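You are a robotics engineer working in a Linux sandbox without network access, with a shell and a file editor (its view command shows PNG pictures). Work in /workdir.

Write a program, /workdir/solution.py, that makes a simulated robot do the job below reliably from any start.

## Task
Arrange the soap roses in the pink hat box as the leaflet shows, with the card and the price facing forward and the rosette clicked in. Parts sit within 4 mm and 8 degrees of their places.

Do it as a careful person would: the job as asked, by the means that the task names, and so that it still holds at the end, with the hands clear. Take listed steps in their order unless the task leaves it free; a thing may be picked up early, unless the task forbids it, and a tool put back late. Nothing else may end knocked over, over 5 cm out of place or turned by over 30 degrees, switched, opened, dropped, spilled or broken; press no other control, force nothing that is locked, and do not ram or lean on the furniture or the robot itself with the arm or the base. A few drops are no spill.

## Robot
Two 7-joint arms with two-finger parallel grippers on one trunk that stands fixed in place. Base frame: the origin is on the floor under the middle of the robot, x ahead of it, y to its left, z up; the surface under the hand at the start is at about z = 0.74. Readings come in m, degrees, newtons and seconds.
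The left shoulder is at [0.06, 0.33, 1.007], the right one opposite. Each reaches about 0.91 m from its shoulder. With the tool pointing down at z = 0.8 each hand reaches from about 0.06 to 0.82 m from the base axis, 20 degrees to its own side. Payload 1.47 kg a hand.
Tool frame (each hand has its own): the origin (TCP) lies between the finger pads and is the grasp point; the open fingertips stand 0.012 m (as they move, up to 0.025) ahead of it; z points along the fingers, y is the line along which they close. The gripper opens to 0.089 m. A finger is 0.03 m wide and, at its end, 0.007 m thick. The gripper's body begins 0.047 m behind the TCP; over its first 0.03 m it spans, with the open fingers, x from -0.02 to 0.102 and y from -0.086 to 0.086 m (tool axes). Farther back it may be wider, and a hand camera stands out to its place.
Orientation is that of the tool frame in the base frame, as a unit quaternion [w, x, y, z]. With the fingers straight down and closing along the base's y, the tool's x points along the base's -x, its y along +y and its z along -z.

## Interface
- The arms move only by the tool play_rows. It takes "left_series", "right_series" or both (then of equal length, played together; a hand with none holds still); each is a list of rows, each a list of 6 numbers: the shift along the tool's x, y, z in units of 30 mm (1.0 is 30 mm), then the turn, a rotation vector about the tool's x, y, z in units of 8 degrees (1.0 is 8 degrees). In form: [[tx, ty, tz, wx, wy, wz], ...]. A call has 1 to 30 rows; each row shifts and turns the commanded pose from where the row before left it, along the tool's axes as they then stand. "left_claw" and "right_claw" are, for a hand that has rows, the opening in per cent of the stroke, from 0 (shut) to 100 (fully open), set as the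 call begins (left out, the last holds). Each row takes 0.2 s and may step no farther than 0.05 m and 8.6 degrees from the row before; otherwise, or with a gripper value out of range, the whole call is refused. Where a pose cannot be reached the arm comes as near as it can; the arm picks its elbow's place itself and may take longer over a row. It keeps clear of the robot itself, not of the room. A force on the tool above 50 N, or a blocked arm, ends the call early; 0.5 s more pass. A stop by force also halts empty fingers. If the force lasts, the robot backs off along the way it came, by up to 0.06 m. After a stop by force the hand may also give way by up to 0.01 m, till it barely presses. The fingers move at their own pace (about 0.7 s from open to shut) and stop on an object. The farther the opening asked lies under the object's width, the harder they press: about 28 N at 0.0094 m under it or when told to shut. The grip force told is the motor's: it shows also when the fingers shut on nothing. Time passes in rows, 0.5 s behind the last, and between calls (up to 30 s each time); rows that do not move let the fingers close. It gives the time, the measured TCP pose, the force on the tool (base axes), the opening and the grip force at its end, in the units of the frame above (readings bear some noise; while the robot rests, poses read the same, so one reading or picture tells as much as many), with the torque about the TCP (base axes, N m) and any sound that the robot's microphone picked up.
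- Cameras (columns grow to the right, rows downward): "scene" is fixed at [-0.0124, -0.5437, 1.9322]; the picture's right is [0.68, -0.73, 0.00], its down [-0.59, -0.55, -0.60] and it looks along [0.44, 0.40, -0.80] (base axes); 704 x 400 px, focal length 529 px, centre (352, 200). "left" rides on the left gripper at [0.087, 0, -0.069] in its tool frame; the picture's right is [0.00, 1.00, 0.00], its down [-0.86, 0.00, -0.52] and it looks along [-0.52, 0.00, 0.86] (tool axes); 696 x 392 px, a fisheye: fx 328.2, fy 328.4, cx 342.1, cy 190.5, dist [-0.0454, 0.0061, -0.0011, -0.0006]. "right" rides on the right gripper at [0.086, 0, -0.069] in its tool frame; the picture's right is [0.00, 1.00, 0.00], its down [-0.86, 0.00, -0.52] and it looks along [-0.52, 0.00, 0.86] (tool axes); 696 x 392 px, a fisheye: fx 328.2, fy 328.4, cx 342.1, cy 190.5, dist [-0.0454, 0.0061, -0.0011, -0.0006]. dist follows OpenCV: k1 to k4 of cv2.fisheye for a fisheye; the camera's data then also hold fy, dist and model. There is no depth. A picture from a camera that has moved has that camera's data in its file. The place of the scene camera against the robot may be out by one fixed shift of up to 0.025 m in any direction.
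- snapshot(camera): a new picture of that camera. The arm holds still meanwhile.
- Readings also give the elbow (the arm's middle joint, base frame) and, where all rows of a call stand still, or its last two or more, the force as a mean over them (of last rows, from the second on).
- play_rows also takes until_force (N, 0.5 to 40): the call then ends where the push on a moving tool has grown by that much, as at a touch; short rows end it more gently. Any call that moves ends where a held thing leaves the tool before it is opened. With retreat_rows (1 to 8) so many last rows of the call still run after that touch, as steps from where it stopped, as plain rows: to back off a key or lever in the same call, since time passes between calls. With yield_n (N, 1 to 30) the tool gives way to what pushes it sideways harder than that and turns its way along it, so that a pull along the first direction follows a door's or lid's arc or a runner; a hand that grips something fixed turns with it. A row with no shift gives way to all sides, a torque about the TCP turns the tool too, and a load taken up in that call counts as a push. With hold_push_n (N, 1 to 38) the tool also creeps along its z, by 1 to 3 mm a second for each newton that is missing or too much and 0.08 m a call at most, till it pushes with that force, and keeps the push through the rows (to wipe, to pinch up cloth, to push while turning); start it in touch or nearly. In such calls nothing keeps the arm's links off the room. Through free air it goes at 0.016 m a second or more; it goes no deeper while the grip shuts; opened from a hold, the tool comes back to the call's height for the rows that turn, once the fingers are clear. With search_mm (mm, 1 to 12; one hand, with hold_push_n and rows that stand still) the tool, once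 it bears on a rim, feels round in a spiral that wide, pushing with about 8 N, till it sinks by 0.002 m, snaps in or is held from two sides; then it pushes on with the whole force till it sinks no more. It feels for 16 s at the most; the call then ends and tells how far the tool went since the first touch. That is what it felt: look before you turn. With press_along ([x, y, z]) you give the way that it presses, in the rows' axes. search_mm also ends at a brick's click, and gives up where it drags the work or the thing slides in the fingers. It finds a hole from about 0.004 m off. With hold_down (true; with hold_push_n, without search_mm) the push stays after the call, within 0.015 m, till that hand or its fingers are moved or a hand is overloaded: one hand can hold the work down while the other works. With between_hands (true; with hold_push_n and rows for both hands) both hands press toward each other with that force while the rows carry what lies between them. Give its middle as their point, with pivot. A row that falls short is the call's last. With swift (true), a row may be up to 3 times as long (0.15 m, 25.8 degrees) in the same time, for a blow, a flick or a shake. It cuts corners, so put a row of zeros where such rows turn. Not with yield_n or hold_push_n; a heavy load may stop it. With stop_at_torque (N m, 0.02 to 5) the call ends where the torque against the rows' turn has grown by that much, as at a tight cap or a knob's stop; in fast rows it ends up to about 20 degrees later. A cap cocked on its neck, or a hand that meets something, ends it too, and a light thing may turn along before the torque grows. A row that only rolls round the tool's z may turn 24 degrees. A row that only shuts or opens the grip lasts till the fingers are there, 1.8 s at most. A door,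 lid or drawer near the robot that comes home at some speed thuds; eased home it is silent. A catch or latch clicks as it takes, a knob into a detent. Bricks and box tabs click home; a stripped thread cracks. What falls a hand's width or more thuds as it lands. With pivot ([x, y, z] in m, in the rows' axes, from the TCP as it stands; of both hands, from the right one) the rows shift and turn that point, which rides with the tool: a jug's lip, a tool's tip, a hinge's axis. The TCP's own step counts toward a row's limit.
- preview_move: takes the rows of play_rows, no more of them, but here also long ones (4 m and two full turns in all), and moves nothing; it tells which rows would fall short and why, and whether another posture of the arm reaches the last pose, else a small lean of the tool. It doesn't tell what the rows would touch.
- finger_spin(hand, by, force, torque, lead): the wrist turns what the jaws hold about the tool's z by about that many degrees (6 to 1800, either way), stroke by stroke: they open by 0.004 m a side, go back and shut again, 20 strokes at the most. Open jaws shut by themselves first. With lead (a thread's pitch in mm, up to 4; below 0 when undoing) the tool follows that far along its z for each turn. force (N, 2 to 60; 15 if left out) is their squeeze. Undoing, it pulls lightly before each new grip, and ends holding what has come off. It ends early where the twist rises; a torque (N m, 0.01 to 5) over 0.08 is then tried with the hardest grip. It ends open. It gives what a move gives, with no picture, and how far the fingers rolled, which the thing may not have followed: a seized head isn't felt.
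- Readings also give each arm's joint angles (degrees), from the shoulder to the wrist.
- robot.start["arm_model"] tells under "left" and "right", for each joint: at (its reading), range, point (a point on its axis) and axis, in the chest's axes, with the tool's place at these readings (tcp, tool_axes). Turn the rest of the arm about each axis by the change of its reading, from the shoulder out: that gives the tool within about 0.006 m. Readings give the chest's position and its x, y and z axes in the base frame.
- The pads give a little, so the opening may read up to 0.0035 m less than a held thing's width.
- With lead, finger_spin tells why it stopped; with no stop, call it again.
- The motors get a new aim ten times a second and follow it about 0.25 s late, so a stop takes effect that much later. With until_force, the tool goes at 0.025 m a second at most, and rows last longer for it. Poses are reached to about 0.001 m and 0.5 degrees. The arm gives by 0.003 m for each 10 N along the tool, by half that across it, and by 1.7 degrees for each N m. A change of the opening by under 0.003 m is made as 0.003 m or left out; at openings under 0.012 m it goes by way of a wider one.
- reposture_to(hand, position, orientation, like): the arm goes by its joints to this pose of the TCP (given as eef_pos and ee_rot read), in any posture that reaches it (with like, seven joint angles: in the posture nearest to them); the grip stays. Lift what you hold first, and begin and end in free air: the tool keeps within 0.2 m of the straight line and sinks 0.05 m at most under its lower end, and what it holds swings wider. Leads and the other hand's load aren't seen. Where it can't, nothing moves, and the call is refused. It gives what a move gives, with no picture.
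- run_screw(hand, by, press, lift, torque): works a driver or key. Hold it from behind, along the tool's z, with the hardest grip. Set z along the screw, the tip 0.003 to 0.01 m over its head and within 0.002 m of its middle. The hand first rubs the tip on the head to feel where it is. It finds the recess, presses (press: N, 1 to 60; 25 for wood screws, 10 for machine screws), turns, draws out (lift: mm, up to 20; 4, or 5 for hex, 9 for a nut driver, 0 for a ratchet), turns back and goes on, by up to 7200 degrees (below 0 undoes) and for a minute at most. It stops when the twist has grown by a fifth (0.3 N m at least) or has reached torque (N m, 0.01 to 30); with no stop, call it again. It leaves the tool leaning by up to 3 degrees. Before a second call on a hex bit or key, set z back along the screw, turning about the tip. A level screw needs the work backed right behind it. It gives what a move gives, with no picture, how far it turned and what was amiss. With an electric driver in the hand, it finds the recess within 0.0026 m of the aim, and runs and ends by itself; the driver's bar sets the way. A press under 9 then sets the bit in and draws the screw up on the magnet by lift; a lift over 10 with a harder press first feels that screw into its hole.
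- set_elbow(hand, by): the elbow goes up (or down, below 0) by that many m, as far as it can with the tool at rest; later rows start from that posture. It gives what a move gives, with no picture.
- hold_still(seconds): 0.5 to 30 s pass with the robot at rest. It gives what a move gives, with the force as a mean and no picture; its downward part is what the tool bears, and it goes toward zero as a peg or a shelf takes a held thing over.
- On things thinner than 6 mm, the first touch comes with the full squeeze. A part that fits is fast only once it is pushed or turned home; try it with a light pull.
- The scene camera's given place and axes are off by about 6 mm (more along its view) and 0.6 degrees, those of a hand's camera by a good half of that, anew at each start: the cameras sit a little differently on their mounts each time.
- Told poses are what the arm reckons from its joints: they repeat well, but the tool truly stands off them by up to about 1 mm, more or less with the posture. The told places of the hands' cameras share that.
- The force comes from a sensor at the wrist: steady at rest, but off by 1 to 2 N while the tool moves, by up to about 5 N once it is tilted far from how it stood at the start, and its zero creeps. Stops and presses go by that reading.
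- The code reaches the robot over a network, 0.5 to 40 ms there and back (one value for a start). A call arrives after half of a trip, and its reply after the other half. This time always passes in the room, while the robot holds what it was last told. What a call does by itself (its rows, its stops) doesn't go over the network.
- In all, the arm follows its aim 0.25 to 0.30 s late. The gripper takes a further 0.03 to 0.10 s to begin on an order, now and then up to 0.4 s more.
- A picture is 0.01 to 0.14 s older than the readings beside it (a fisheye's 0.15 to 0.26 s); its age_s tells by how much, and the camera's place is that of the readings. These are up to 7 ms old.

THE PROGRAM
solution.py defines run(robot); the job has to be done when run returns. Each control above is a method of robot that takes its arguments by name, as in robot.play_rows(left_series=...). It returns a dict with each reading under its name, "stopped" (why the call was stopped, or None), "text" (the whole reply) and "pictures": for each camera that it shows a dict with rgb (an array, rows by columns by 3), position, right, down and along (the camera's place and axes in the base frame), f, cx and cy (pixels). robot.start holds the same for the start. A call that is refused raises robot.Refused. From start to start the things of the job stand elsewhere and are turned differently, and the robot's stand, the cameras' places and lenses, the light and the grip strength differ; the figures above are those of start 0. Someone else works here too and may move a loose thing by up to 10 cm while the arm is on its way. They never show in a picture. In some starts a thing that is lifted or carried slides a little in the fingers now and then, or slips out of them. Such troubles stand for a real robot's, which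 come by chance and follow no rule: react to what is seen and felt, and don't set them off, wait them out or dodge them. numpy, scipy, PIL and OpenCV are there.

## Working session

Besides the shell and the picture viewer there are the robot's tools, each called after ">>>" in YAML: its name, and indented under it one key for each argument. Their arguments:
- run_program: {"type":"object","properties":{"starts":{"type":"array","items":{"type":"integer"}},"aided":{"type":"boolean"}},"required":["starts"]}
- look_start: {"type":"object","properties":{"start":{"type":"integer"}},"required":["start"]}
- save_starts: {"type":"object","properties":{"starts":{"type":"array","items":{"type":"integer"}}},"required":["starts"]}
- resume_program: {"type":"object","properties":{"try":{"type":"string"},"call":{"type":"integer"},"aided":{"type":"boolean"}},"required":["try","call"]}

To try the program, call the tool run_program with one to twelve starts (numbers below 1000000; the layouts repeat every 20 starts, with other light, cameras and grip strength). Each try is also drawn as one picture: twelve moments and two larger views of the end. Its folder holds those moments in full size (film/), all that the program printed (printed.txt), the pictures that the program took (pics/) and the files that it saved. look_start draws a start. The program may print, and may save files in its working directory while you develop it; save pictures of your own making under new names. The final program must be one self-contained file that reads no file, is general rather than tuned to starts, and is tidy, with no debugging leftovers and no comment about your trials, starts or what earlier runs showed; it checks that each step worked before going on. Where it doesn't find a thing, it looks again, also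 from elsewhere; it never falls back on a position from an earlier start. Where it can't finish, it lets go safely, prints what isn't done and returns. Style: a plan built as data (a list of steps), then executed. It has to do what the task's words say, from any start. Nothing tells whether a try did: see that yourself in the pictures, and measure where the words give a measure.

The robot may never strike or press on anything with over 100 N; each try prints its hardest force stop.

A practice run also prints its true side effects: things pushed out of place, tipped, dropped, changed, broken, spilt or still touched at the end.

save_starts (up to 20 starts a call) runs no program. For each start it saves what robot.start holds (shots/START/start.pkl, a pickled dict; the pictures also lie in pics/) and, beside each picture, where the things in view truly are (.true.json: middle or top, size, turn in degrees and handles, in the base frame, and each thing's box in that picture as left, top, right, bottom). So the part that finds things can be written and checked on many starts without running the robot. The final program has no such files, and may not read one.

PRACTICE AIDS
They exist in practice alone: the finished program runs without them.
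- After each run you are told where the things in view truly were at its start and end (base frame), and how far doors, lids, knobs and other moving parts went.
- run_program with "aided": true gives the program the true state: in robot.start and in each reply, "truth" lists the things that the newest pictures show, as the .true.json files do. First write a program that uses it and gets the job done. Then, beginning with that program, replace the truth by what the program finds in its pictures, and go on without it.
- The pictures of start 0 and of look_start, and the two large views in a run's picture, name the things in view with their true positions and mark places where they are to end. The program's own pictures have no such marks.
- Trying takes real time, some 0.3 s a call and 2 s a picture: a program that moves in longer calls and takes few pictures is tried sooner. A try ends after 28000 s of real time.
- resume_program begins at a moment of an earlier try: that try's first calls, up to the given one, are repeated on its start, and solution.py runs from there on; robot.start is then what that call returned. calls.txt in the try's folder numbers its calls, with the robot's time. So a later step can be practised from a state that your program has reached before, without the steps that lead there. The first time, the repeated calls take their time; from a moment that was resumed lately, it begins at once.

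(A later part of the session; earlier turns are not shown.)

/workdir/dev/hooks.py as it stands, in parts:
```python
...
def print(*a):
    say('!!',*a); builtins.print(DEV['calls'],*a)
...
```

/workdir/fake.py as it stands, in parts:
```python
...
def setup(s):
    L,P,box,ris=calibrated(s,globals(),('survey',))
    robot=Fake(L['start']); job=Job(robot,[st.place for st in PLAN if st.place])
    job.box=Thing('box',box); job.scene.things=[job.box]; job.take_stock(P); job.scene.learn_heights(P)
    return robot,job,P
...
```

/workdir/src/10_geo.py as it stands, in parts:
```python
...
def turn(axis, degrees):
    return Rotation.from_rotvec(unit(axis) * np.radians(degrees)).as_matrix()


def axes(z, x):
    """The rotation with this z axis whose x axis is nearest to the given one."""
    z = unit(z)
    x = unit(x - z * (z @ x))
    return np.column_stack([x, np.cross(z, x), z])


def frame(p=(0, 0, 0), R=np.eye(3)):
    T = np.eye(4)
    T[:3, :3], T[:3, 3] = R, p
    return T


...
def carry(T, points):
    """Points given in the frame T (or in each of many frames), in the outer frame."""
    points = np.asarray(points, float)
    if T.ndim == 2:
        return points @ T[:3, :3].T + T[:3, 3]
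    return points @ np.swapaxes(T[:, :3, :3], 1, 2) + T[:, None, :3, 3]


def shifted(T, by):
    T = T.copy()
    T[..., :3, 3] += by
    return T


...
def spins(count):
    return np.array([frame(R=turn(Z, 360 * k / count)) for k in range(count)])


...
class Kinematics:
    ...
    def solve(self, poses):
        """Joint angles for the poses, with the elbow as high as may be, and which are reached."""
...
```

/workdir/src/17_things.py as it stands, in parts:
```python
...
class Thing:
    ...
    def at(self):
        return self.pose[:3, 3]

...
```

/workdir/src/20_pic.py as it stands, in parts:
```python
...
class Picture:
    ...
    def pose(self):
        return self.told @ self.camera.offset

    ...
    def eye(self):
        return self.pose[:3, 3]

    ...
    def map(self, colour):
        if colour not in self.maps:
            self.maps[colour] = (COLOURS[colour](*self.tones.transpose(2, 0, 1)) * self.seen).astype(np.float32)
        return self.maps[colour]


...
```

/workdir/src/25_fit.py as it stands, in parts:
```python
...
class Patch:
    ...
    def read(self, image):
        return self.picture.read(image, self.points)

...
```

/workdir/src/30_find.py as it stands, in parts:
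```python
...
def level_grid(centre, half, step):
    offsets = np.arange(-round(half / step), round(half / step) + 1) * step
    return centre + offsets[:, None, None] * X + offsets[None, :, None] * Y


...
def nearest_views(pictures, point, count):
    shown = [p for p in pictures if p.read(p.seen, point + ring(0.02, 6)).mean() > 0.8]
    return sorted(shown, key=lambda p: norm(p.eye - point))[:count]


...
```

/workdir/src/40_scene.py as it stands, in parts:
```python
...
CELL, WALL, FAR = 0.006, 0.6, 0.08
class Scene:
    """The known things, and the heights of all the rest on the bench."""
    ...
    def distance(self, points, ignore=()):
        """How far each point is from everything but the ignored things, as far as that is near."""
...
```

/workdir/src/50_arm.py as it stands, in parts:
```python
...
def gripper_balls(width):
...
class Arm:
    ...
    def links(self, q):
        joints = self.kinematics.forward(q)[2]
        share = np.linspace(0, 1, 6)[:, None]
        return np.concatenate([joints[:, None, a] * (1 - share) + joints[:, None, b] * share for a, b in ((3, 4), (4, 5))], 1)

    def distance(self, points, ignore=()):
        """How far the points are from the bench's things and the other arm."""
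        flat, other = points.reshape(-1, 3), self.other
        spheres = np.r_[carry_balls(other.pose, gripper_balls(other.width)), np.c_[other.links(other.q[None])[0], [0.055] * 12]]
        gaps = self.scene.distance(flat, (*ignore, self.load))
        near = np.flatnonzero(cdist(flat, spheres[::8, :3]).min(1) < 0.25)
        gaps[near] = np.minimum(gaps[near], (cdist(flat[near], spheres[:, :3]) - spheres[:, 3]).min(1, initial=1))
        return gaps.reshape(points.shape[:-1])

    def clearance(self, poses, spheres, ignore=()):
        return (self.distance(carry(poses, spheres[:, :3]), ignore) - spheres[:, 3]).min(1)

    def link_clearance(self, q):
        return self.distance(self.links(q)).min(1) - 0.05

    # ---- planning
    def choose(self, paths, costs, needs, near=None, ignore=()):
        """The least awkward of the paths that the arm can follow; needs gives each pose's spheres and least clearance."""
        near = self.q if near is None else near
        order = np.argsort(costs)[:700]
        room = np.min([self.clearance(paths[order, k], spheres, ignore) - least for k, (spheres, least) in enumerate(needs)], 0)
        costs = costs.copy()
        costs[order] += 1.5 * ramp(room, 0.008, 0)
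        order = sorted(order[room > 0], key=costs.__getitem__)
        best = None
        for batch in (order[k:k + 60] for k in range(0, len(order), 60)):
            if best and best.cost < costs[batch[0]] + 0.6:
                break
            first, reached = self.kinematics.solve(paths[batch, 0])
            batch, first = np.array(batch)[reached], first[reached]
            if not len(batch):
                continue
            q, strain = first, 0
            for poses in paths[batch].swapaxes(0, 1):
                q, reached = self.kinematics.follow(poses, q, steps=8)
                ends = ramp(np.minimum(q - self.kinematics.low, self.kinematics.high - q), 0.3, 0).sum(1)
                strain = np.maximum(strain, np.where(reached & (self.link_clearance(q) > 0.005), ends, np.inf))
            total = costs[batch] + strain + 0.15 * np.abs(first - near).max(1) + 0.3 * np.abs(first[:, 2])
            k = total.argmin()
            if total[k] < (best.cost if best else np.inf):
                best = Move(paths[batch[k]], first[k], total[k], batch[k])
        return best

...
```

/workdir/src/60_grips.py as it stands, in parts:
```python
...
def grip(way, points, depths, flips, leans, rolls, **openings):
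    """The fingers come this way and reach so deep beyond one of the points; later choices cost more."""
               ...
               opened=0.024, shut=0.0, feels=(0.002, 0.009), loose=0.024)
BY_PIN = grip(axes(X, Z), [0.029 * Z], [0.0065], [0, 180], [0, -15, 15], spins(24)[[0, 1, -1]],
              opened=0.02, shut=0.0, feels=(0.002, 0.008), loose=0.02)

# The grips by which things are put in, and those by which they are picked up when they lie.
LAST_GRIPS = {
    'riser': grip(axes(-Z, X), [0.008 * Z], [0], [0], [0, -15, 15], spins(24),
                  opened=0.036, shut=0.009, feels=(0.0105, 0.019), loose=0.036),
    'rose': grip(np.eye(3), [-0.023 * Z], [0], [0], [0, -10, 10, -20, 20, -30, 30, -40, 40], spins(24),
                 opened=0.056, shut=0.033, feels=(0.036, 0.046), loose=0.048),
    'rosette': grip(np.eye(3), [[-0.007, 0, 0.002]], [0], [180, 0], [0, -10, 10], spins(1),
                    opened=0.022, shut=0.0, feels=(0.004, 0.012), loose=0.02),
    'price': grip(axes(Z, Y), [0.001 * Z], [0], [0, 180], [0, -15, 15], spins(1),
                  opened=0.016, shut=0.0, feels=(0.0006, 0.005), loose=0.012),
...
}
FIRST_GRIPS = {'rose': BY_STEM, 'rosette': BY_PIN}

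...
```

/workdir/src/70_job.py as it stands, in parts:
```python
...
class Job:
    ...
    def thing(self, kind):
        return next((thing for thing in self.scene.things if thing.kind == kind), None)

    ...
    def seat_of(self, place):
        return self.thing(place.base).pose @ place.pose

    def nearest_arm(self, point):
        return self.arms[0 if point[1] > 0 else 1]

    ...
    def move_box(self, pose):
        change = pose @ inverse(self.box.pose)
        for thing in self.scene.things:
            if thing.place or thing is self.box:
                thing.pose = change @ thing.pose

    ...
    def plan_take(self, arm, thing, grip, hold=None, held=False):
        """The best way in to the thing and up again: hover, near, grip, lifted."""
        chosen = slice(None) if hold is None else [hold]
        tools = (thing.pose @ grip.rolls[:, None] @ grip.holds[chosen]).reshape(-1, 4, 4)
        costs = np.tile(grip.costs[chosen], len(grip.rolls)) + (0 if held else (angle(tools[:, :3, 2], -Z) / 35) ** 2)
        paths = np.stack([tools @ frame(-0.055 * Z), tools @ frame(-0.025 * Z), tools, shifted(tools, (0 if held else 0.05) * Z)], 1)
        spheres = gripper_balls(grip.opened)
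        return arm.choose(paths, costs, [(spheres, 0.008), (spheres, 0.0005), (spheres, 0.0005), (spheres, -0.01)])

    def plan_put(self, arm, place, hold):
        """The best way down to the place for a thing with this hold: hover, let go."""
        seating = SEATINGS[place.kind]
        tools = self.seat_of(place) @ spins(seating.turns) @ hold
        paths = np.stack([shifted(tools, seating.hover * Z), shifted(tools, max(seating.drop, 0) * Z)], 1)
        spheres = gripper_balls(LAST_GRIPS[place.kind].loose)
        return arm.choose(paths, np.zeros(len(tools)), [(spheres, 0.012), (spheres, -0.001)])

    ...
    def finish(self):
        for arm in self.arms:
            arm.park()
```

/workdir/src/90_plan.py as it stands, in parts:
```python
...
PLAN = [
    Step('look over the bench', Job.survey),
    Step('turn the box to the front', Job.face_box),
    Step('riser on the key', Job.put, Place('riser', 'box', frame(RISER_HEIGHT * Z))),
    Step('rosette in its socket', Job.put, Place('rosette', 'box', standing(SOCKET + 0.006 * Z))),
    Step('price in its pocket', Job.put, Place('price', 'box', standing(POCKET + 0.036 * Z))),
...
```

```bash
cd /workdir && cat > dbg1.py <<'E'
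from fake import *
import fake
robot,job,P=setup(20)
job.finish()
r=job.thing('rosette'); print(r.pose)
pl=PLAN[3].place
ris=job.thing('riser'); ris.pose=job.seat_of(PLAN[2].place); ris.place=PLAN[2].place
def why(arm,poses,spheres):
    for T in poses:
        pts=carry(T,spheres[:,:3]); d=arm.distance(pts)-spheres[:,3]; k=d.argmin()
        who=min([(s.distance(pts[k])-spheres[k,3],t.name,i) for t in job.scene.things for i,s in enumerate(t.solids)])
        print('   %.4f'%d[k],spheres[k],pts[k],who,arm.kinematics.solve(T)[1])
for arm in job.arms:
    print(arm.name,'take',job.plan_take(arm,r,BY_PIN) is not None)
    tools=(r.pose@BY_PIN.rolls[:,None]@BY_PIN.holds).reshape(-1,4,4)
    why(arm,tools[:6],gripper_balls(BY_PIN.opened))
    g=LAST_GRIPS['rosette']
    print('put',[job.plan_put(arm,pl,h) is not None for h in g.holds])
    why(arm,shifted(job.seat_of(pl)@g.holds,.006*Z),gripper_balls(g.loose))
E
python dbg1.py
```

```text
[[-0.4626 -0.4948  0.7356  0.6741]
 [ 0.0211  0.8234  0.5671 -0.3771]
 [-0.8863  0.2779 -0.3705  0.7749]
 [ 0.      0.      0.      1.    ]]
left take False
   -0.0098 [ 0.0095 -0.0165  0.007   0.0065] [ 0.6992 -0.3419  0.7748] (np.float64(-0.009802534832349552), 'red rose', 0) [False]
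   -0.0098 [-0.0095  0.0165  0.007   0.0065] [ 0.6992 -0.3419  0.7748] (np.float64(-0.00980253483232622), 'red rose', 0) [False]
   -0.0107 [ 0.0095 -0.0165  0.007   0.0065] [ 0.6997 -0.3404  0.7714] (np.float64(-0.010694811503601409), 'red rose', 0) [False]
   -0.0083 [ 0.0125 -0.0135  0.014   0.0035] [ 0.7001 -0.3433  0.7699] (np.float64(-0.008253663531006311), 'red rose', 0) [False]
   -0.0083 [-0.0125  0.0135  0.014   0.0035] [ 0.7001 -0.3433  0.7699] (np.float64(-0.00825366353095759), 'red rose', 0) [False]
   -0.0107 [-0.0095  0.0165  0.007   0.0065] [ 0.6997 -0.3404  0.7714] (np.float64(-0.010694811503544597), 'red rose', 0) [False]
put [True, True, True, True, True, True]
   0.0033 [0.004  0.0135 0.0215 0.0035] [0.524  0.0491 0.8288] (np.float64(0.0032677315255313396), 'box', 0) [ True]
   0.0033 [-0.0125 -0.0135  0.0215  0.0035] [0.5324 0.0504 0.8288] (np.float64(0.0032677315255313396), 'box', 0) [ True]
   0.0011 [0.0125 0.0135 0.0215 0.0035] [0.5326 0.0504 0.8266] (np.float64(0.001055081243767356), 'box', 0) [ True]
   0.0039 [0.004  0.0135 0.0215 0.0035] [0.5234 0.049  0.8295] (np.float64(0.003920276175265972), 'box', 0) [ True]
   0.0039 [-0.004  -0.0135  0.0215  0.0035] [0.5234 0.049  0.8295] (np.float64(0.003920276175265972), 'box', 0) [ True]
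   0.0011 [-0.0125  0.0135  0.0215  0.0035] [0.5285 0.0771 0.8266] (np.float64(0.001055081243767356), 'box', 0) [ True]
right take False
   -0.0098 [ 0.0095 -0.0165  0.007   0.0065] [ 0.6992 -0.3419  0.7748] (np.float64(-0.009802534832349552), 'red rose', 0) [False]
   -0.0098 [-0.0095  0.0165  0.007   0.0065] [ 0.6992 -0.3419  0.7748] (np.float64(-0.00980253483232622), 'red rose', 0) [False]
   -0.0107 [ 0.0095 -0.0165  0.007   0.0065] [ 0.6997 -0.3404  0.7714] (np.float64(-0.010694811503601409), 'red rose', 0) [False]
   -0.0083 [ 0.0125 -0.0135  0.014   0.0035] [ 0.7001 -0.3433  0.7699] (np.float64(-0.008253663531006311), 'red rose', 0) [ True]
   -0.0083 [-0.0125  0.0135  0.014   0.0035] [ 0.7001 -0.3433  0.7699] (np.float64(-0.00825366353095759), 'red rose', 0) [ True]
   -0.0107 [-0.0095  0.0165  0.007   0.0065] [ 0.6997 -0.3404  0.7714] (np.float64(-0.010694811503544597), 'red rose', 0) [False]
put [True, True, True, True, True, True]
   0.0033 [0.004  0.0135 0.0215 0.0035] [0.524  0.0491 0.8288] (np.float64(0.0032677315255313396), 'box', 0) [ True]
   0.0033 [-0.0125 -0.0135  0.0215  0.0035] [0.5324 0.0504 0.8288] (np.float64(0.0032677315255313396), 'box', 0) [ True]
   0.0011 [0.0125 0.0135 0.0215 0.0035] [0.5326 0.0504 0.8266] (np.float64(0.001055081243767356), 'box', 0) [ True]
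   0.0039 [0.004  0.0135 0.0215 0.0035] [0.5234 0.049  0.8295] (np.float64(0.003920276175265972), 'box', 0) [ True]
   0.0039 [-0.004  -0.0135  0.0215  0.0035] [0.5234 0.049  0.8295] (np.float64(0.003920276175265972), 'box', 0) [ True]
   0.0011 [-0.0125  0.0135  0.0215  0.0035] [0.5285 0.0771 0.8266] (np.float64(0.001055081243767356), 'box', 0) [ True]
```

```bash
cd /workdir && python - <<'E'
import re
p='src/60_grips.py'; s=open(p).read()
s=s.replace('''BY_PIN = grip(axes(X, Z), [0.029 * Z], [0.0065], [0, 180], [0, -15, 15], spins(24)[[0, 1, -1]],
              opened=0.02, shut=0.0, feels=(0.002, 0.008), loose=0.02)
''','''BY_POST = grip(axes(X, Z), [0.003 * Z], [0.011, 0.007], [0, 180], [0, -15, 15, -30, 30], spins(30)[[0, 1, -1]],
               opened=0.026, shut=0.0, feels=(0.004, 0.013), loose=0.022)
''')
s=s.replace('''    'rosette': grip(np.eye(3), [[-0.007, 0, 0.002]], [0], [180, 0], [0, -10, 10], spins(1),
                    opened=0.022, shut=0.0, feels=(0.004, 0.012), loose=0.02),
''','''    'rosette': grip(np.eye(3), [0.026 * X], [0.008], [180, 0], [0, -10, 10], spins(1),
                    opened=0.062, shut=0.04, feels=(0.041, 0.054), loose=0.058),
''')
s=s.replace("'rosette': BY_PIN","'rosette': BY_POST")
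open(p,'w').write(s)
E
cat > dbg1.py <<'E'
from fake import *
import fake
def why(job,arm,poses,spheres):
    for T in poses:
        pts=carry(T,spheres[:,:3]); d=arm.distance(pts)-spheres[:,3]; k=d.argmin()
        who=min([(round(float(s.distance(pts[k])-spheres[k,3]),4),t.name,i) for t in job.scene.things for i,s in enumerate(t.solids)])
        print('   %.4f'%d[k],spheres[k],pts[k],who,arm.kinematics.solve(T)[1])
if __name__=='__main__':
  robot,job,P=setup(20)
  job.finish(); job.move_box(frame(job.box.at,turn(Z,180)))
  for st in PLAN[2:14]:
    pl=st.place; t=next(t for t in job.scene.things if (t.kind,t.colour)==(pl.kind,pl.colour) and not t.place)
    t.pose=job.seat_of(pl); t.place=pl
  pl=PLAN[14].place; print(PLAN[14].name); g=LAST_GRIPS['rose']
  for arm in job.arms:
    print('put',[job.plan_put(arm,pl,h) is not None for h in g.holds])
  why(job,arm,shifted(job.seat_of(pl)@spins(24)@g.holds[0],.011*Z)[:12],gripper_balls(g.loose))
E
python dbg1.py; python fake.py 20 21
```

```text
pink rose in outer hole 0
put [True, True, True, True, True, True, True, True, True]
put [True, True, True, True, True, True, True, True, True]
   -0.0034 [-0.0125  0.0275  0.0194  0.0035] [0.5557 0.0653 0.8661] (-0.0034, 'cream rose', 0) [ True]
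   -0.0034 [-0.0125 -0.0275  0.0194  0.0035] [0.5481 0.008  0.8661] (-0.0034, 'cream rose', 0) [ True]
   -0.0034 [0.0125 0.0275 0.0194 0.0035] [0.5461 0.0678 0.8661] (-0.0034, 'cream rose', 0) [ True]
   -0.0034 [0.0125 0.0275 0.0194 0.0035] [0.5538 0.066  0.8661] (-0.0034, 'cream rose', 0) [ True]
   -0.0023 [0.0125 0.0275 0.0194 0.0035] [0.5608 0.0623 0.8661] (-0.0023, 'cream rose', 0) [ True]
   0.0030 [-0.0125 -0.0275  0.0194  0.0035] [0.5199 0.0186 0.8661] (0.003, 'price', 0) [ True]
   0.0103 [-0.0125 -0.0275  0.0194  0.0035] [0.5157 0.0253 0.8661] (0.0103, 'price', 0) [ True]
   0.0042 [-0.0125  0.0275  0.0194  0.0035] [0.5665 0.0186 0.8661] (0.0042, 'cream rose', 0) [ True]
   -0.0023 [-0.0125  0.0275  0.0194  0.0035] [0.5608 0.0132 0.8661] (-0.0023, 'cream rose', 0) [ True]
   -0.0034 [-0.0125  0.0275  0.0194  0.0035] [0.5538 0.0095 0.8661] (-0.0034, 'cream rose', 0) [ True]
   -0.0034 [-0.0125  0.0275  0.0194  0.0035] [0.5461 0.0077 0.8661] (-0.0034, 'cream rose', 0) [ True]
   -0.0034 [ 0.0125 -0.0275  0.0194  0.0035] [0.5481 0.0676 0.8661] (-0.0034, 'cream rose', 0) [ True]
   20 rosette in its socket no hand can bring it there [(array([ 0.67, -0.38,  0.77]), array([ 0.7,  0.6, -0.4]))]
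   20 red rose in inner hole 0 no hand can bring it there [(array([0.68, 0.45, 0.76]), array([-0.2, -1. ,  0. ]))]
20 rr0:0.4 NONE rr0:0.7 ll2:0.7 ll0:0.3 ll2:0.5 rl0:0.9 lr2:2.8 lr2:0.8 lr0:0.4 lr0:0.4 lr0:0.7 lr0:2.4 rr2:0.6 rr4:1.4 ll3:2.9 rl0:0.4 NONE rr3:1.3 calls 463 swings 120 19s
   21 rosette in its socket no hand can bring it there [(array([ 0.4 , -0.09,  0.78]), array([ 0.5, -0.8, -0.3]))]
   21 pink rose in outer hole 0 no hand can bring it there [(array([ 0.76, -0.35,  0.76]), array([-0.7, -0.7,  0. ]))]
   21 red rose in inner hole 0 no hand can bring it there [(array([0.49, 0.47, 0.76]), array([-0.8, -0.6,  0. ]))]
21 rr0:0.4 NONE rr0:0.6 ll2:0.7 ll0:0.3 ll2:1.1 rl0:1.1 rl0:0.5 rl0:1.2 lr0:0.3 lr0:1.8 lr0:0.3 NONE ll0:0.4 ll0:0.1 ll0:0.4 rl0:0.4 NONE rr0:1.0 calls 425 swings 104 16s
```

```bash
cd /workdir && cat > dbg2.py <<'E'
from dbg1 import *
for s in map(int,sys.argv[1:]):
    robot,job,P=setup(s); job.finish(); out=[]
    for t in job.scene.things:
        if t.kind=='box': continue
        g=LAST_GRIPS[t.kind] if t.upright else FIRST_GRIPS[t.kind]
        r=[job.plan_take(a,t,g) for a in job.arms]
        if not any(r) or min(m.cost for m in r if m)>4:
            a=job.nearest_arm(t.at)
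            tools=(t.pose@g.rolls[:,None]@g.holds).reshape(-1,4,4); tools=tools[tools[:,2,2]<-.5]
            c=a.clearance(tools,gripper_balls(g.opened)); ok=a.kinematics.solve(tools)[1]
            print(s,t.name,t.at.round(3),t.pose[:3,2].round(1),t.pose[:3,0].round(1) if t.kind=='rosette' else '',[m and round(m.cost,1) for m in r],'clear',(c>.0005).sum(),'ik',ok.sum(),'both',(ok&(c>.0005)).sum(),'of',len(tools),'best c %.4f'%c.max())
            if not (c>.0005).any(): why(job,a,tools[[c.argmax()]],gripper_balls(g.opened))
E
(python dbg2.py 20 21 22 23 24 25 26 27 28 29 > a.txt & python dbg2.py 30 31 32 33 34 35 36 37 38 39 > b.txt; wait); cat a.txt b.txt
```

```text
22 cream rose [0.588 0.409 0.759] [-1.   0.3  0. ]  [None, None] clear 0 ik 402 both 0 of 420 best c -0.0003
   -0.0003 [-0.0125  0.0155  0.0214  0.0035] [0.5794 0.4183 0.7432] (0.0104, 'cream rose', 1) [False]
30 rosette [ 0.79  -0.214  0.778] [-0.6  0.7 -0.4] [ 0.  -0.5 -0.9] [None, None] clear 0 ik 16 both 0 of 60 best c -0.0150
   -0.0150 [ 0.      0.053  -0.0451  0.012 ] [ 0.8254 -0.1672  0.8299] (0.0606, 'rosette', 1) [False]
30 pink rose [0.786 0.284 0.753] [ 0.4  0.9 -0.2]  [None, None] clear 1 ik 174 both 0 of 444 best c 0.0009
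31 pink rose [0.8   0.309 0.759] [ 0.8 -0.6  0. ]  [np.float64(4.0), None] clear 6 ik 144 both 6 of 420 best c 0.0039
36 pink rose [0.86  0.295 0.759] [-1.  -0.3  0. ]  [np.float64(4.9), None] clear 8 ik 120 both 8 of 420 best c 0.0044
```

```bash
cd /workdir && python - <<'E'
p='src/50_arm.py'; s=open(p).read()
s=s.replace('''        gaps = self.scene.distance(flat, (*ignore, self.load))
        near = np.flatnonzero(cdist(flat, spheres[::8, :3]).min(1) < 0.25)
''','''        gaps = self.scene.distance(flat, (*ignore, self.load))
        near = np.flatnonzero(cdist(flat, spheres[::8, :3]).min(1) < (0 if other in ignore else 0.25))
''')
s=s.replace('''    def link_clearance(self, q):
        return self.distance(self.links(q)).min(1) - 0.05
''','''    def link_clearance(self, q, ignore=()):
        return self.distance(self.links(q), ignore).min(1) - 0.05
''')
s=s.replace("np.where(reached & (self.link_clearance(q) > 0.005), ends, np.inf)","np.where(reached & (self.link_clearance(q, ignore) > 0.005), ends, np.inf)")
open(p,'w').write(s)
p='src/70_job.py'; s=open(p).read()
s=s.replace("return arm.choose(paths, costs, [(spheres, 0.008), (spheres, 0.0005), (spheres, 0.0005), (spheres, -0.01)])",
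"needs = [(spheres, 0.008), (spheres, 0.0005), (spheres, 0.0005), (spheres, -0.01)]\n        return arm.choose(paths, costs, needs, ignore=[] if held else [arm.other])")
s=s.replace("[(spheres, 0.012), (spheres, -0.001)])","[(spheres, 0.012), (spheres, -0.001)], ignore=[arm.other])")
open(p,'w').write(s)
E
(python fake.py 20 21 22 23 24 25 26 27 28 29 > a.txt 2>&1 & python fake.py 30 31 32 33 34 35 36 37 38 39 > b.txt 2>&1; wait); cat a.txt b.txt
```

```text
20 rr0:0.4 rl0:2.2 rr0:0.7 ll2:0.7 ll0:0.3 ll2:0.5 rl0:0.3 lr0:2.7 lr2:0.9 lr0:0.4 lr0:0.4 lr0:0.7 rl0:0.4 ll0:0.2 ll0:0.3 ll0:0.4 rl0:0.3 lr4:2.3 rr3:1.1 calls 526 swings 131 21s
21 rr0:0.4 lr0:1.5 rr1:0.7 ll2:0.7 ll0:0.3 ll2:1.1 rl0:0.3 rl0:0.5 rl0:1.2 lr0:0.3 lr0:1.8 lr0:0.3 rl0:0.3 ll0:0.2 ll0:0.1 ll0:0.4 rl0:0.4 lr4:2.5 rr0:0.7 calls 527 swings 132 22s
   22 cream rose in outer hole 1 no hand can bring it there [(array([0.59, 0.41, 0.76]), array([-1. ,  0.3,  0. ]))]
22 ll0:0.4 rl0:3.4 rr0:0.7 rr2:0.7 rr2:0.8 lr0:0.3 ll0:0.4 lr0:0.4 rl0:1.0 rl0:0.5 lr0:2.8 NONE lr0:2.5 ll0:0.4 ll2:0.6 lr0:0.4 rl0:0.4 lr4:4.6 rr0:0.4 calls 512 swings 127 19s
23 rr0:0.4 lr0:3.2 rr1:0.9 ll2:0.8 ll0:0.2 lr2:1.0 ll0:0.4 ll1:1.0 rl0:0.6 lr0:0.6 lr0:1.3 lr0:0.9 rl0:0.4 ll0:0.2 ll2:0.5 rl0:0.3 rl0:0.7 lr4:2.5 rr3:1.7 calls 536 swings 140 19s
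   24 rosette in its socket the hands cannot pass the rosette [(array([ 0.37, -0.1 ,  0.94]), array([ 0.5, -0.8, -0.3]))]
24 rr0:0.3 rl0:2.8 rr0:0.7 ll0:0.4 rl0:0.9 rl0:0.4 ll0:0.3 ll0:0.3 rl0:0.6 lr0:1.0 lr0:0.2 lr0:0.6 lr0:0.4 ll0:0.4 rl0:0.5 rl0:0.4 lr0:0.7 lr4:2.2 rr0:0.5 calls 532 swings 136 19s
   25 rosette in its socket the hands cannot pass the rosette [(array([0.37, 0.1 , 0.94]), array([-0. ,  0.9, -0.3]))]
25 rr0:0.4 lr0:2.2 rr0:0.7 ll2:0.7 ll0:0.2 rl2:1.2 rl0:0.3 lr0:0.5 lr0:0.4 lr0:0.9 lr0:2.3 lr0:0.5 rl0:0.9 lr0:0.5 lr0:0.2 lr0:0.5 rl0:0.7 lr4:2.4 rr0:0.4 calls 562 swings 146 22s
   26 rosette in its socket the hands cannot pass the rosette [(array([ 0.37, -0.22,  0.94]), array([ 0.5, -0.8, -0.3]))]
26 rr0:0.3 rl0:2.9 rr0:0.7 ll0:0.4 ll0:0.1 rl0:0.3 rl0:0.5 lr0:0.3 lr0:0.5 rl0:0.4 lr0:3.2 lr0:0.5 lr0:2.7 ll0:0.4 rl0:0.4 rl0:0.4 lr0:0.4 lr3:2.2 rr0:0.5 calls 559 swings 152 20s
   27 rosette in its socket the hands cannot pass the rosette [(array([0.37, 0.1 , 0.94]), array([-0. ,  0.9, -0.3]))]
27 rr0:0.4 lr0:1.8 rr0:0.6 ll2:0.7 ll0:0.1 lr2:1.9 ll0:0.3 lr0:0.4 rl0:2.6 rl0:0.3 lr0:0.4 lr0:0.5 rl0:0.4 ll0:0.2 rl0:0.3 rl0:2.3 lr0:0.4 lr4:2.4 rr3:1.1 calls 540 swings 142 19s
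28 rr0:0.4 lr0:2.5 rr1:0.8 ll2:0.7 rl0:0.3 rl1:0.5 ll0:0.4 lr0:1.6 lr1:0.6 lr0:0.6 lr0:1.7 lr0:0.4 rl0:0.3 ll0:0.2 ll0:0.2 ll0:0.4 rl0:0.3 rl3:3.4 rr3:1.3 calls 541 swings 138 18s
   29 cream rose in outer hole 9 the right arm found no free way [(array([0.55, 0.39, 0.75]), array([ 0.9, -0.5, -0.2])), (array([0.37, 0.1 , 0.94]), array([-0. ,  0.8, -0.6]))]
29 rr0:0.4 rl0:1.7 rr0:0.7 rr2:0.7 rl0:0.5 lr0:1.4 ll0:0.4 lr0:0.3 rl0:1.0 rl0:2.1 lr0:2.8 lr0:2.5 lr0:1.3 ll0:0.5 rl1:0.6 rl0:0.5 lr0:0.5 rl4:2.3 rr0:0.6 calls 548 swings 135 21s
   30 rosette in its socket no hand can bring it there [(array([ 0.79, -0.21,  0.78]), array([-0.6,  0.7, -0.4]))]
   30 pink rose in outer hole 0 no hand can bring it there [(array([0.79, 0.28, 0.75]), array([ 0.4,  0.9, -0.2]))]
30 rr0:0.3 NONE rr0:0.6 ll2:0.7 ll0:0.2 rl2:1.3 ll0:0.2 lr0:0.5 rl0:0.4 rl0:0.8 lr0:1.7 lr0:0.3 NONE ll0:0.5 ll1:0.6 rl0:0.5 rl0:0.3 lr4:2.5 rr3:1.1 calls 476 swings 120 22s
31 ll0:0.4 lr0:4.1 rr1:0.8 ll2:0.8 ll0:0.2 lr1:0.7 rl0:0.3 rl1:0.7 lr2:3.0 rl0:0.4 rl0:0.3 lr0:0.4 rl0:0.3 ll0:0.2 ll0:0.4 lr1:0.6 rl0:1.0 lr4:2.5 rr3:1.1 calls 557 swings 139 23s
   32 rosette in its socket the hands cannot pass the rosette [(array([ 0.37, -0.1 ,  0.94]), array([ 0. , -0.9, -0.3]))]
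32 rr0:0.4 rl0:2.3 rr0:0.7 ll0:0.4 ll0:0.1 rl0:0.3 ll0:0.4 lr0:0.9 rl0:0.4 rl0:1.7 lr0:0.5 lr0:0.5 lr0:0.5 ll0:0.4 rl0:0.4 rl0:0.5 lr0:0.7 rl4:3.1 rr3:1.3 calls 537 swings 138 20s
   33 rosette in its socket the hands cannot pass the rosette [(array([ 0.37, -0.1 ,  0.94]), array([ 0. , -0.9, -0.3]))]
33 rr0:0.4 rl0:2.8 rr0:0.7 ll2:0.7 rl2:1.5 lr0:0.9 ll0:0.4 lr0:0.5 rl0:0.3 lr0:1.8 lr0:0.2 lr0:1.1 lr0:0.3 ll0:0.4 ll0:0.3 ll0:0.5 rl0:0.2 lr4:2.4 rr3:1.1 calls 520 swings 130 19s
   34 rosette in its socket the hands cannot pass the rosette [(array([ 0.37, -0.1 ,  0.94]), array([-0. , -0.9, -0.3]))]
34 rr0:0.4 rl0:1.6 rr0:0.6 ll2:0.8 ll4:1.4 rr2:0.8 rl0:0.5 rl2:0.7 ll0:0.2 rl0:0.4 lr0:0.5 lr0:0.9 lr0:0.5 rl0:0.4 lr2:0.7 rl0:0.6 lr0:0.4 lr4:2.4 rr3:1.1 calls 535 swings 137 22s
   35 red rose in inner hole 2 the right arm found no free way [(array([0.5 , 0.45, 0.76]), array([1. , 0.3, 0. ])), (array([0.37, 0.1 , 0.94]), array([-0. ,  0.8, -0.6]))]
35 rr0:0.4 ll0:1.6 rr0:0.7 ll2:0.7 ll0:0.3 rl2:0.5 ll0:0.2 ll1:0.6 rl0:2.1 rl0:1.0 rl0:0.4 lr0:1.1 lr0:0.5 ll0:0.5 lr0:2.1 rl0:0.3 lr0:2.1 lr4:2.3 rr0:0.4 calls 511 swings 130 19s
36 rr0:0.4 rl0:0.9 rr0:0.7 ll2:0.9 rl2:0.5 lr2:0.6 ll0:0.4 ll2:1.2 rl0:1.4 lr0:0.5 lr0:0.3 lr0:0.4 lr0:5.1 ll2:0.8 lr2:0.7 lr1:0.5 rl0:0.9 rl4:2.5 rr3:1.3 calls 558 swings 143 24s
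   37 rosette in its socket the hands cannot pass the rosette [(array([ 0.37, -0.1 ,  0.94]), array([ 0. , -0.9, -0.3]))]
37 rr0:0.4 rl0:1.3 rr0:0.6 ll2:0.8 ll2:0.7 ll3:1.5 ll0:0.4 lr0:1.3 rl0:0.4 lr0:0.3 rl0:0.4 lr0:0.6 rl0:0.4 ll0:0.6 ll2:0.6 rl0:1.2 lr0:0.4 lr3:2.7 rr3:1.2 calls 500 swings 119 18s
38 rr0:0.4 rl0:2.7 rr0:0.7 ll4:1.6 ll2:0.6 ll5:3.5 lr2:0.9 lr0:1.0 rl0:0.7 rl1:0.5 rl0:0.3 rl0:0.5 lr0:0.4 ll2:0.8 lr0:0.4 rl0:1.6 lr0:0.9 lr3:2.4 rr0:0.6 calls 552 swings 137 22s
   39 rosette in its socket the hands cannot pass the rosette [(array([ 0.37, -0.1 ,  0.94]), array([-0. , -0.9, -0.3]))]
39 rr0:0.4 rl0:2.2 rr0:0.6 ll2:0.7 ll0:0.2 lr2:2.0 ll0:0.4 lr0:0.5 rl0:0.9 lr0:0.4 lr0:1.1 lr0:0.4 rl0:0.4 ll0:0.2 rl0:0.3 rl0:0.5 lr0:0.5 rl4:2.5 rr3:1.3 calls 538 swings 139 19s
```

```bash
cd /workdir && cat > dbg3.py <<'E'
from dbg1 import *
A,B=BY_POST,LAST_GRIPS['rosette']
sa,sb=gripper_balls(.007),gripper_balls(B.opened)
for i,a in enumerate(A.holds):
    pa=carry(a,sa[:,:3]); row=[]
    for b in B.holds:
        row.append(min((cdist(pa,carry(b@frame(-d*Z),sb[:,:3]))-sa[:,3:]-sb[:,3]).min() for d in (0,.025,.055)))
    print(i,a[:3,0].round(1),a[:3,2].round(1),(np.array(row)*1000).round())
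print([ (b[:3,0].round(1),b[:3,2].round(1)) for b in B.holds])
E
python dbg3.py
```

```text
0 [0. 0. 1.] [1. 0. 0.] [21. 21.  7. 21. 21. 21.]
1 [ 0. -0. -1.] [1. 0. 0.] [-16.  21. -28.   6.  21.  17.]
2 [0. 0. 1.] [1. 0. 0.] [22. 22.  9. 22. 22. 22.]
3 [0.3 0.  1. ] [ 1.   0.  -0.3] [21. 21. 21. 21. 21. 21.]
4 [-0.3  0.   1. ] [1.  0.  0.3] [ -0.  20. -23.  21.  21.  20.]
5 [ 0. -0. -1.] [1. 0. 0.] [-12.  22. -26.  10.  22.  21.]
6 [ 0.3 -0.  -1. ] [1.  0.  0.3] [-33.   8. -37. -26.  21. -12.]
7 [-0.3 -0.  -1. ] [ 1.  -0.  -0.3] [15. 21. -7. 21. 21. 21.]
8 [0.3 0.  1. ] [ 1.   0.  -0.3] [22. 22. 22. 23. 23. 22.]
9 [-0.3  0.   1. ] [1.  0.  0.3] [  2.  21. -21.  22.  22.  21.]
10 [ 0.3 -0.  -1. ] [1.  0.  0.3] [-33.  11. -40. -22.  22.  -8.]
11 [-0.3 -0.  -1. ] [ 1.  -0.  -0.3] [19. 22. -3. 23. 23. 22.]
12 [0.5 0.  0.9] [ 0.9  0.  -0.5] [21. 21. 21. 21. 21. 21.]
13 [-0.5  0.   0.9] [0.9 0.  0.5] [-31.  18. -39.  -8.  19.   2.]
14 [ 0.5 -0.  -0.9] [0.9 0.  0.5] [-38. -23. -33. -29.  -3. -38.]
15 [-0.5 -0.  -0.9] [ 0.9 -0.  -0.5] [21. 21. 21. 21. 21. 21.]
16 [0.5 0.  0.9] [ 0.9  0.  -0.5] [22. 22. 22. 22. 22. 22.]
17 [-0.5  0.   0.9] [0.9 0.  0.5] [-29.  21. -37.  -6.  21.   4.]
18 [ 0.5 -0.  -0.9] [0.9 0.  0.5] [-34. -19. -29. -33.   0. -40.]
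19 [-0.5 -0.  -0.9] [ 0.9 -0.  -0.5] [22. 22. 22. 22. 22. 22.]
[(array([-1.,  0.,  0.]), array([0., 0., 1.])), (array([1., 0., 0.]), array([0., 0., 1.])), (array([-1. ,  0. ,  0.2]), array([ 0.2, -0. ,  1. ])), (array([-1. ,  0. , -0.2]), array([-0.2,  0. ,  1. ])), (array([1. , 0. , 0.2]), array([-0.2,  0. ,  1. ])), (array([ 1. ,  0. , -0.2]), array([0.2, 0. , 1. ]))]
```

```bash
cd /workdir && cat > dbg4.py <<'E'
from dbg1 import *
ims=[]
for s,c in ((22,(.588,.409)),(30,(.79,-.214)),(30,(.786,.284)),(36,(.86,.295))):
    H={}
    sh=Scene.set_heights
    def f(self,h): H['h']=h; sh(self,h)
    Scene.set_heights=f
    robot,job,P=setup(s); Scene.set_heights=sh
    c=np.r_[c,.755]; pts=level_grid(c,.12,.0008)[::-1,::-1]
    two=[bgr(p.read(p.rgb,pts)) for p in nearest_views(P,c,2)]
    h=ndimage.map_coordinates(H['h'],((pts-job.scene.floor[0,0])/CELL).transpose(2,0,1)[:2],order=0,mode='nearest')
    m=cv2.applyColorMap(np.clip(h/.15*255,0,255).astype(np.uint8),cv2.COLORMAP_JET)
    for t in job.scene.things:
        for so in t.solids:
            d=so.distance(pts+(so.pose[2,3]-.755)*Z); m[np.abs(d)<.0008]=255
    ims.append(np.vstack(two+[m]))
cv2.imwrite('v/a.png',np.hstack(ims))
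E
python dbg4.py
```

```text
(no output)
```

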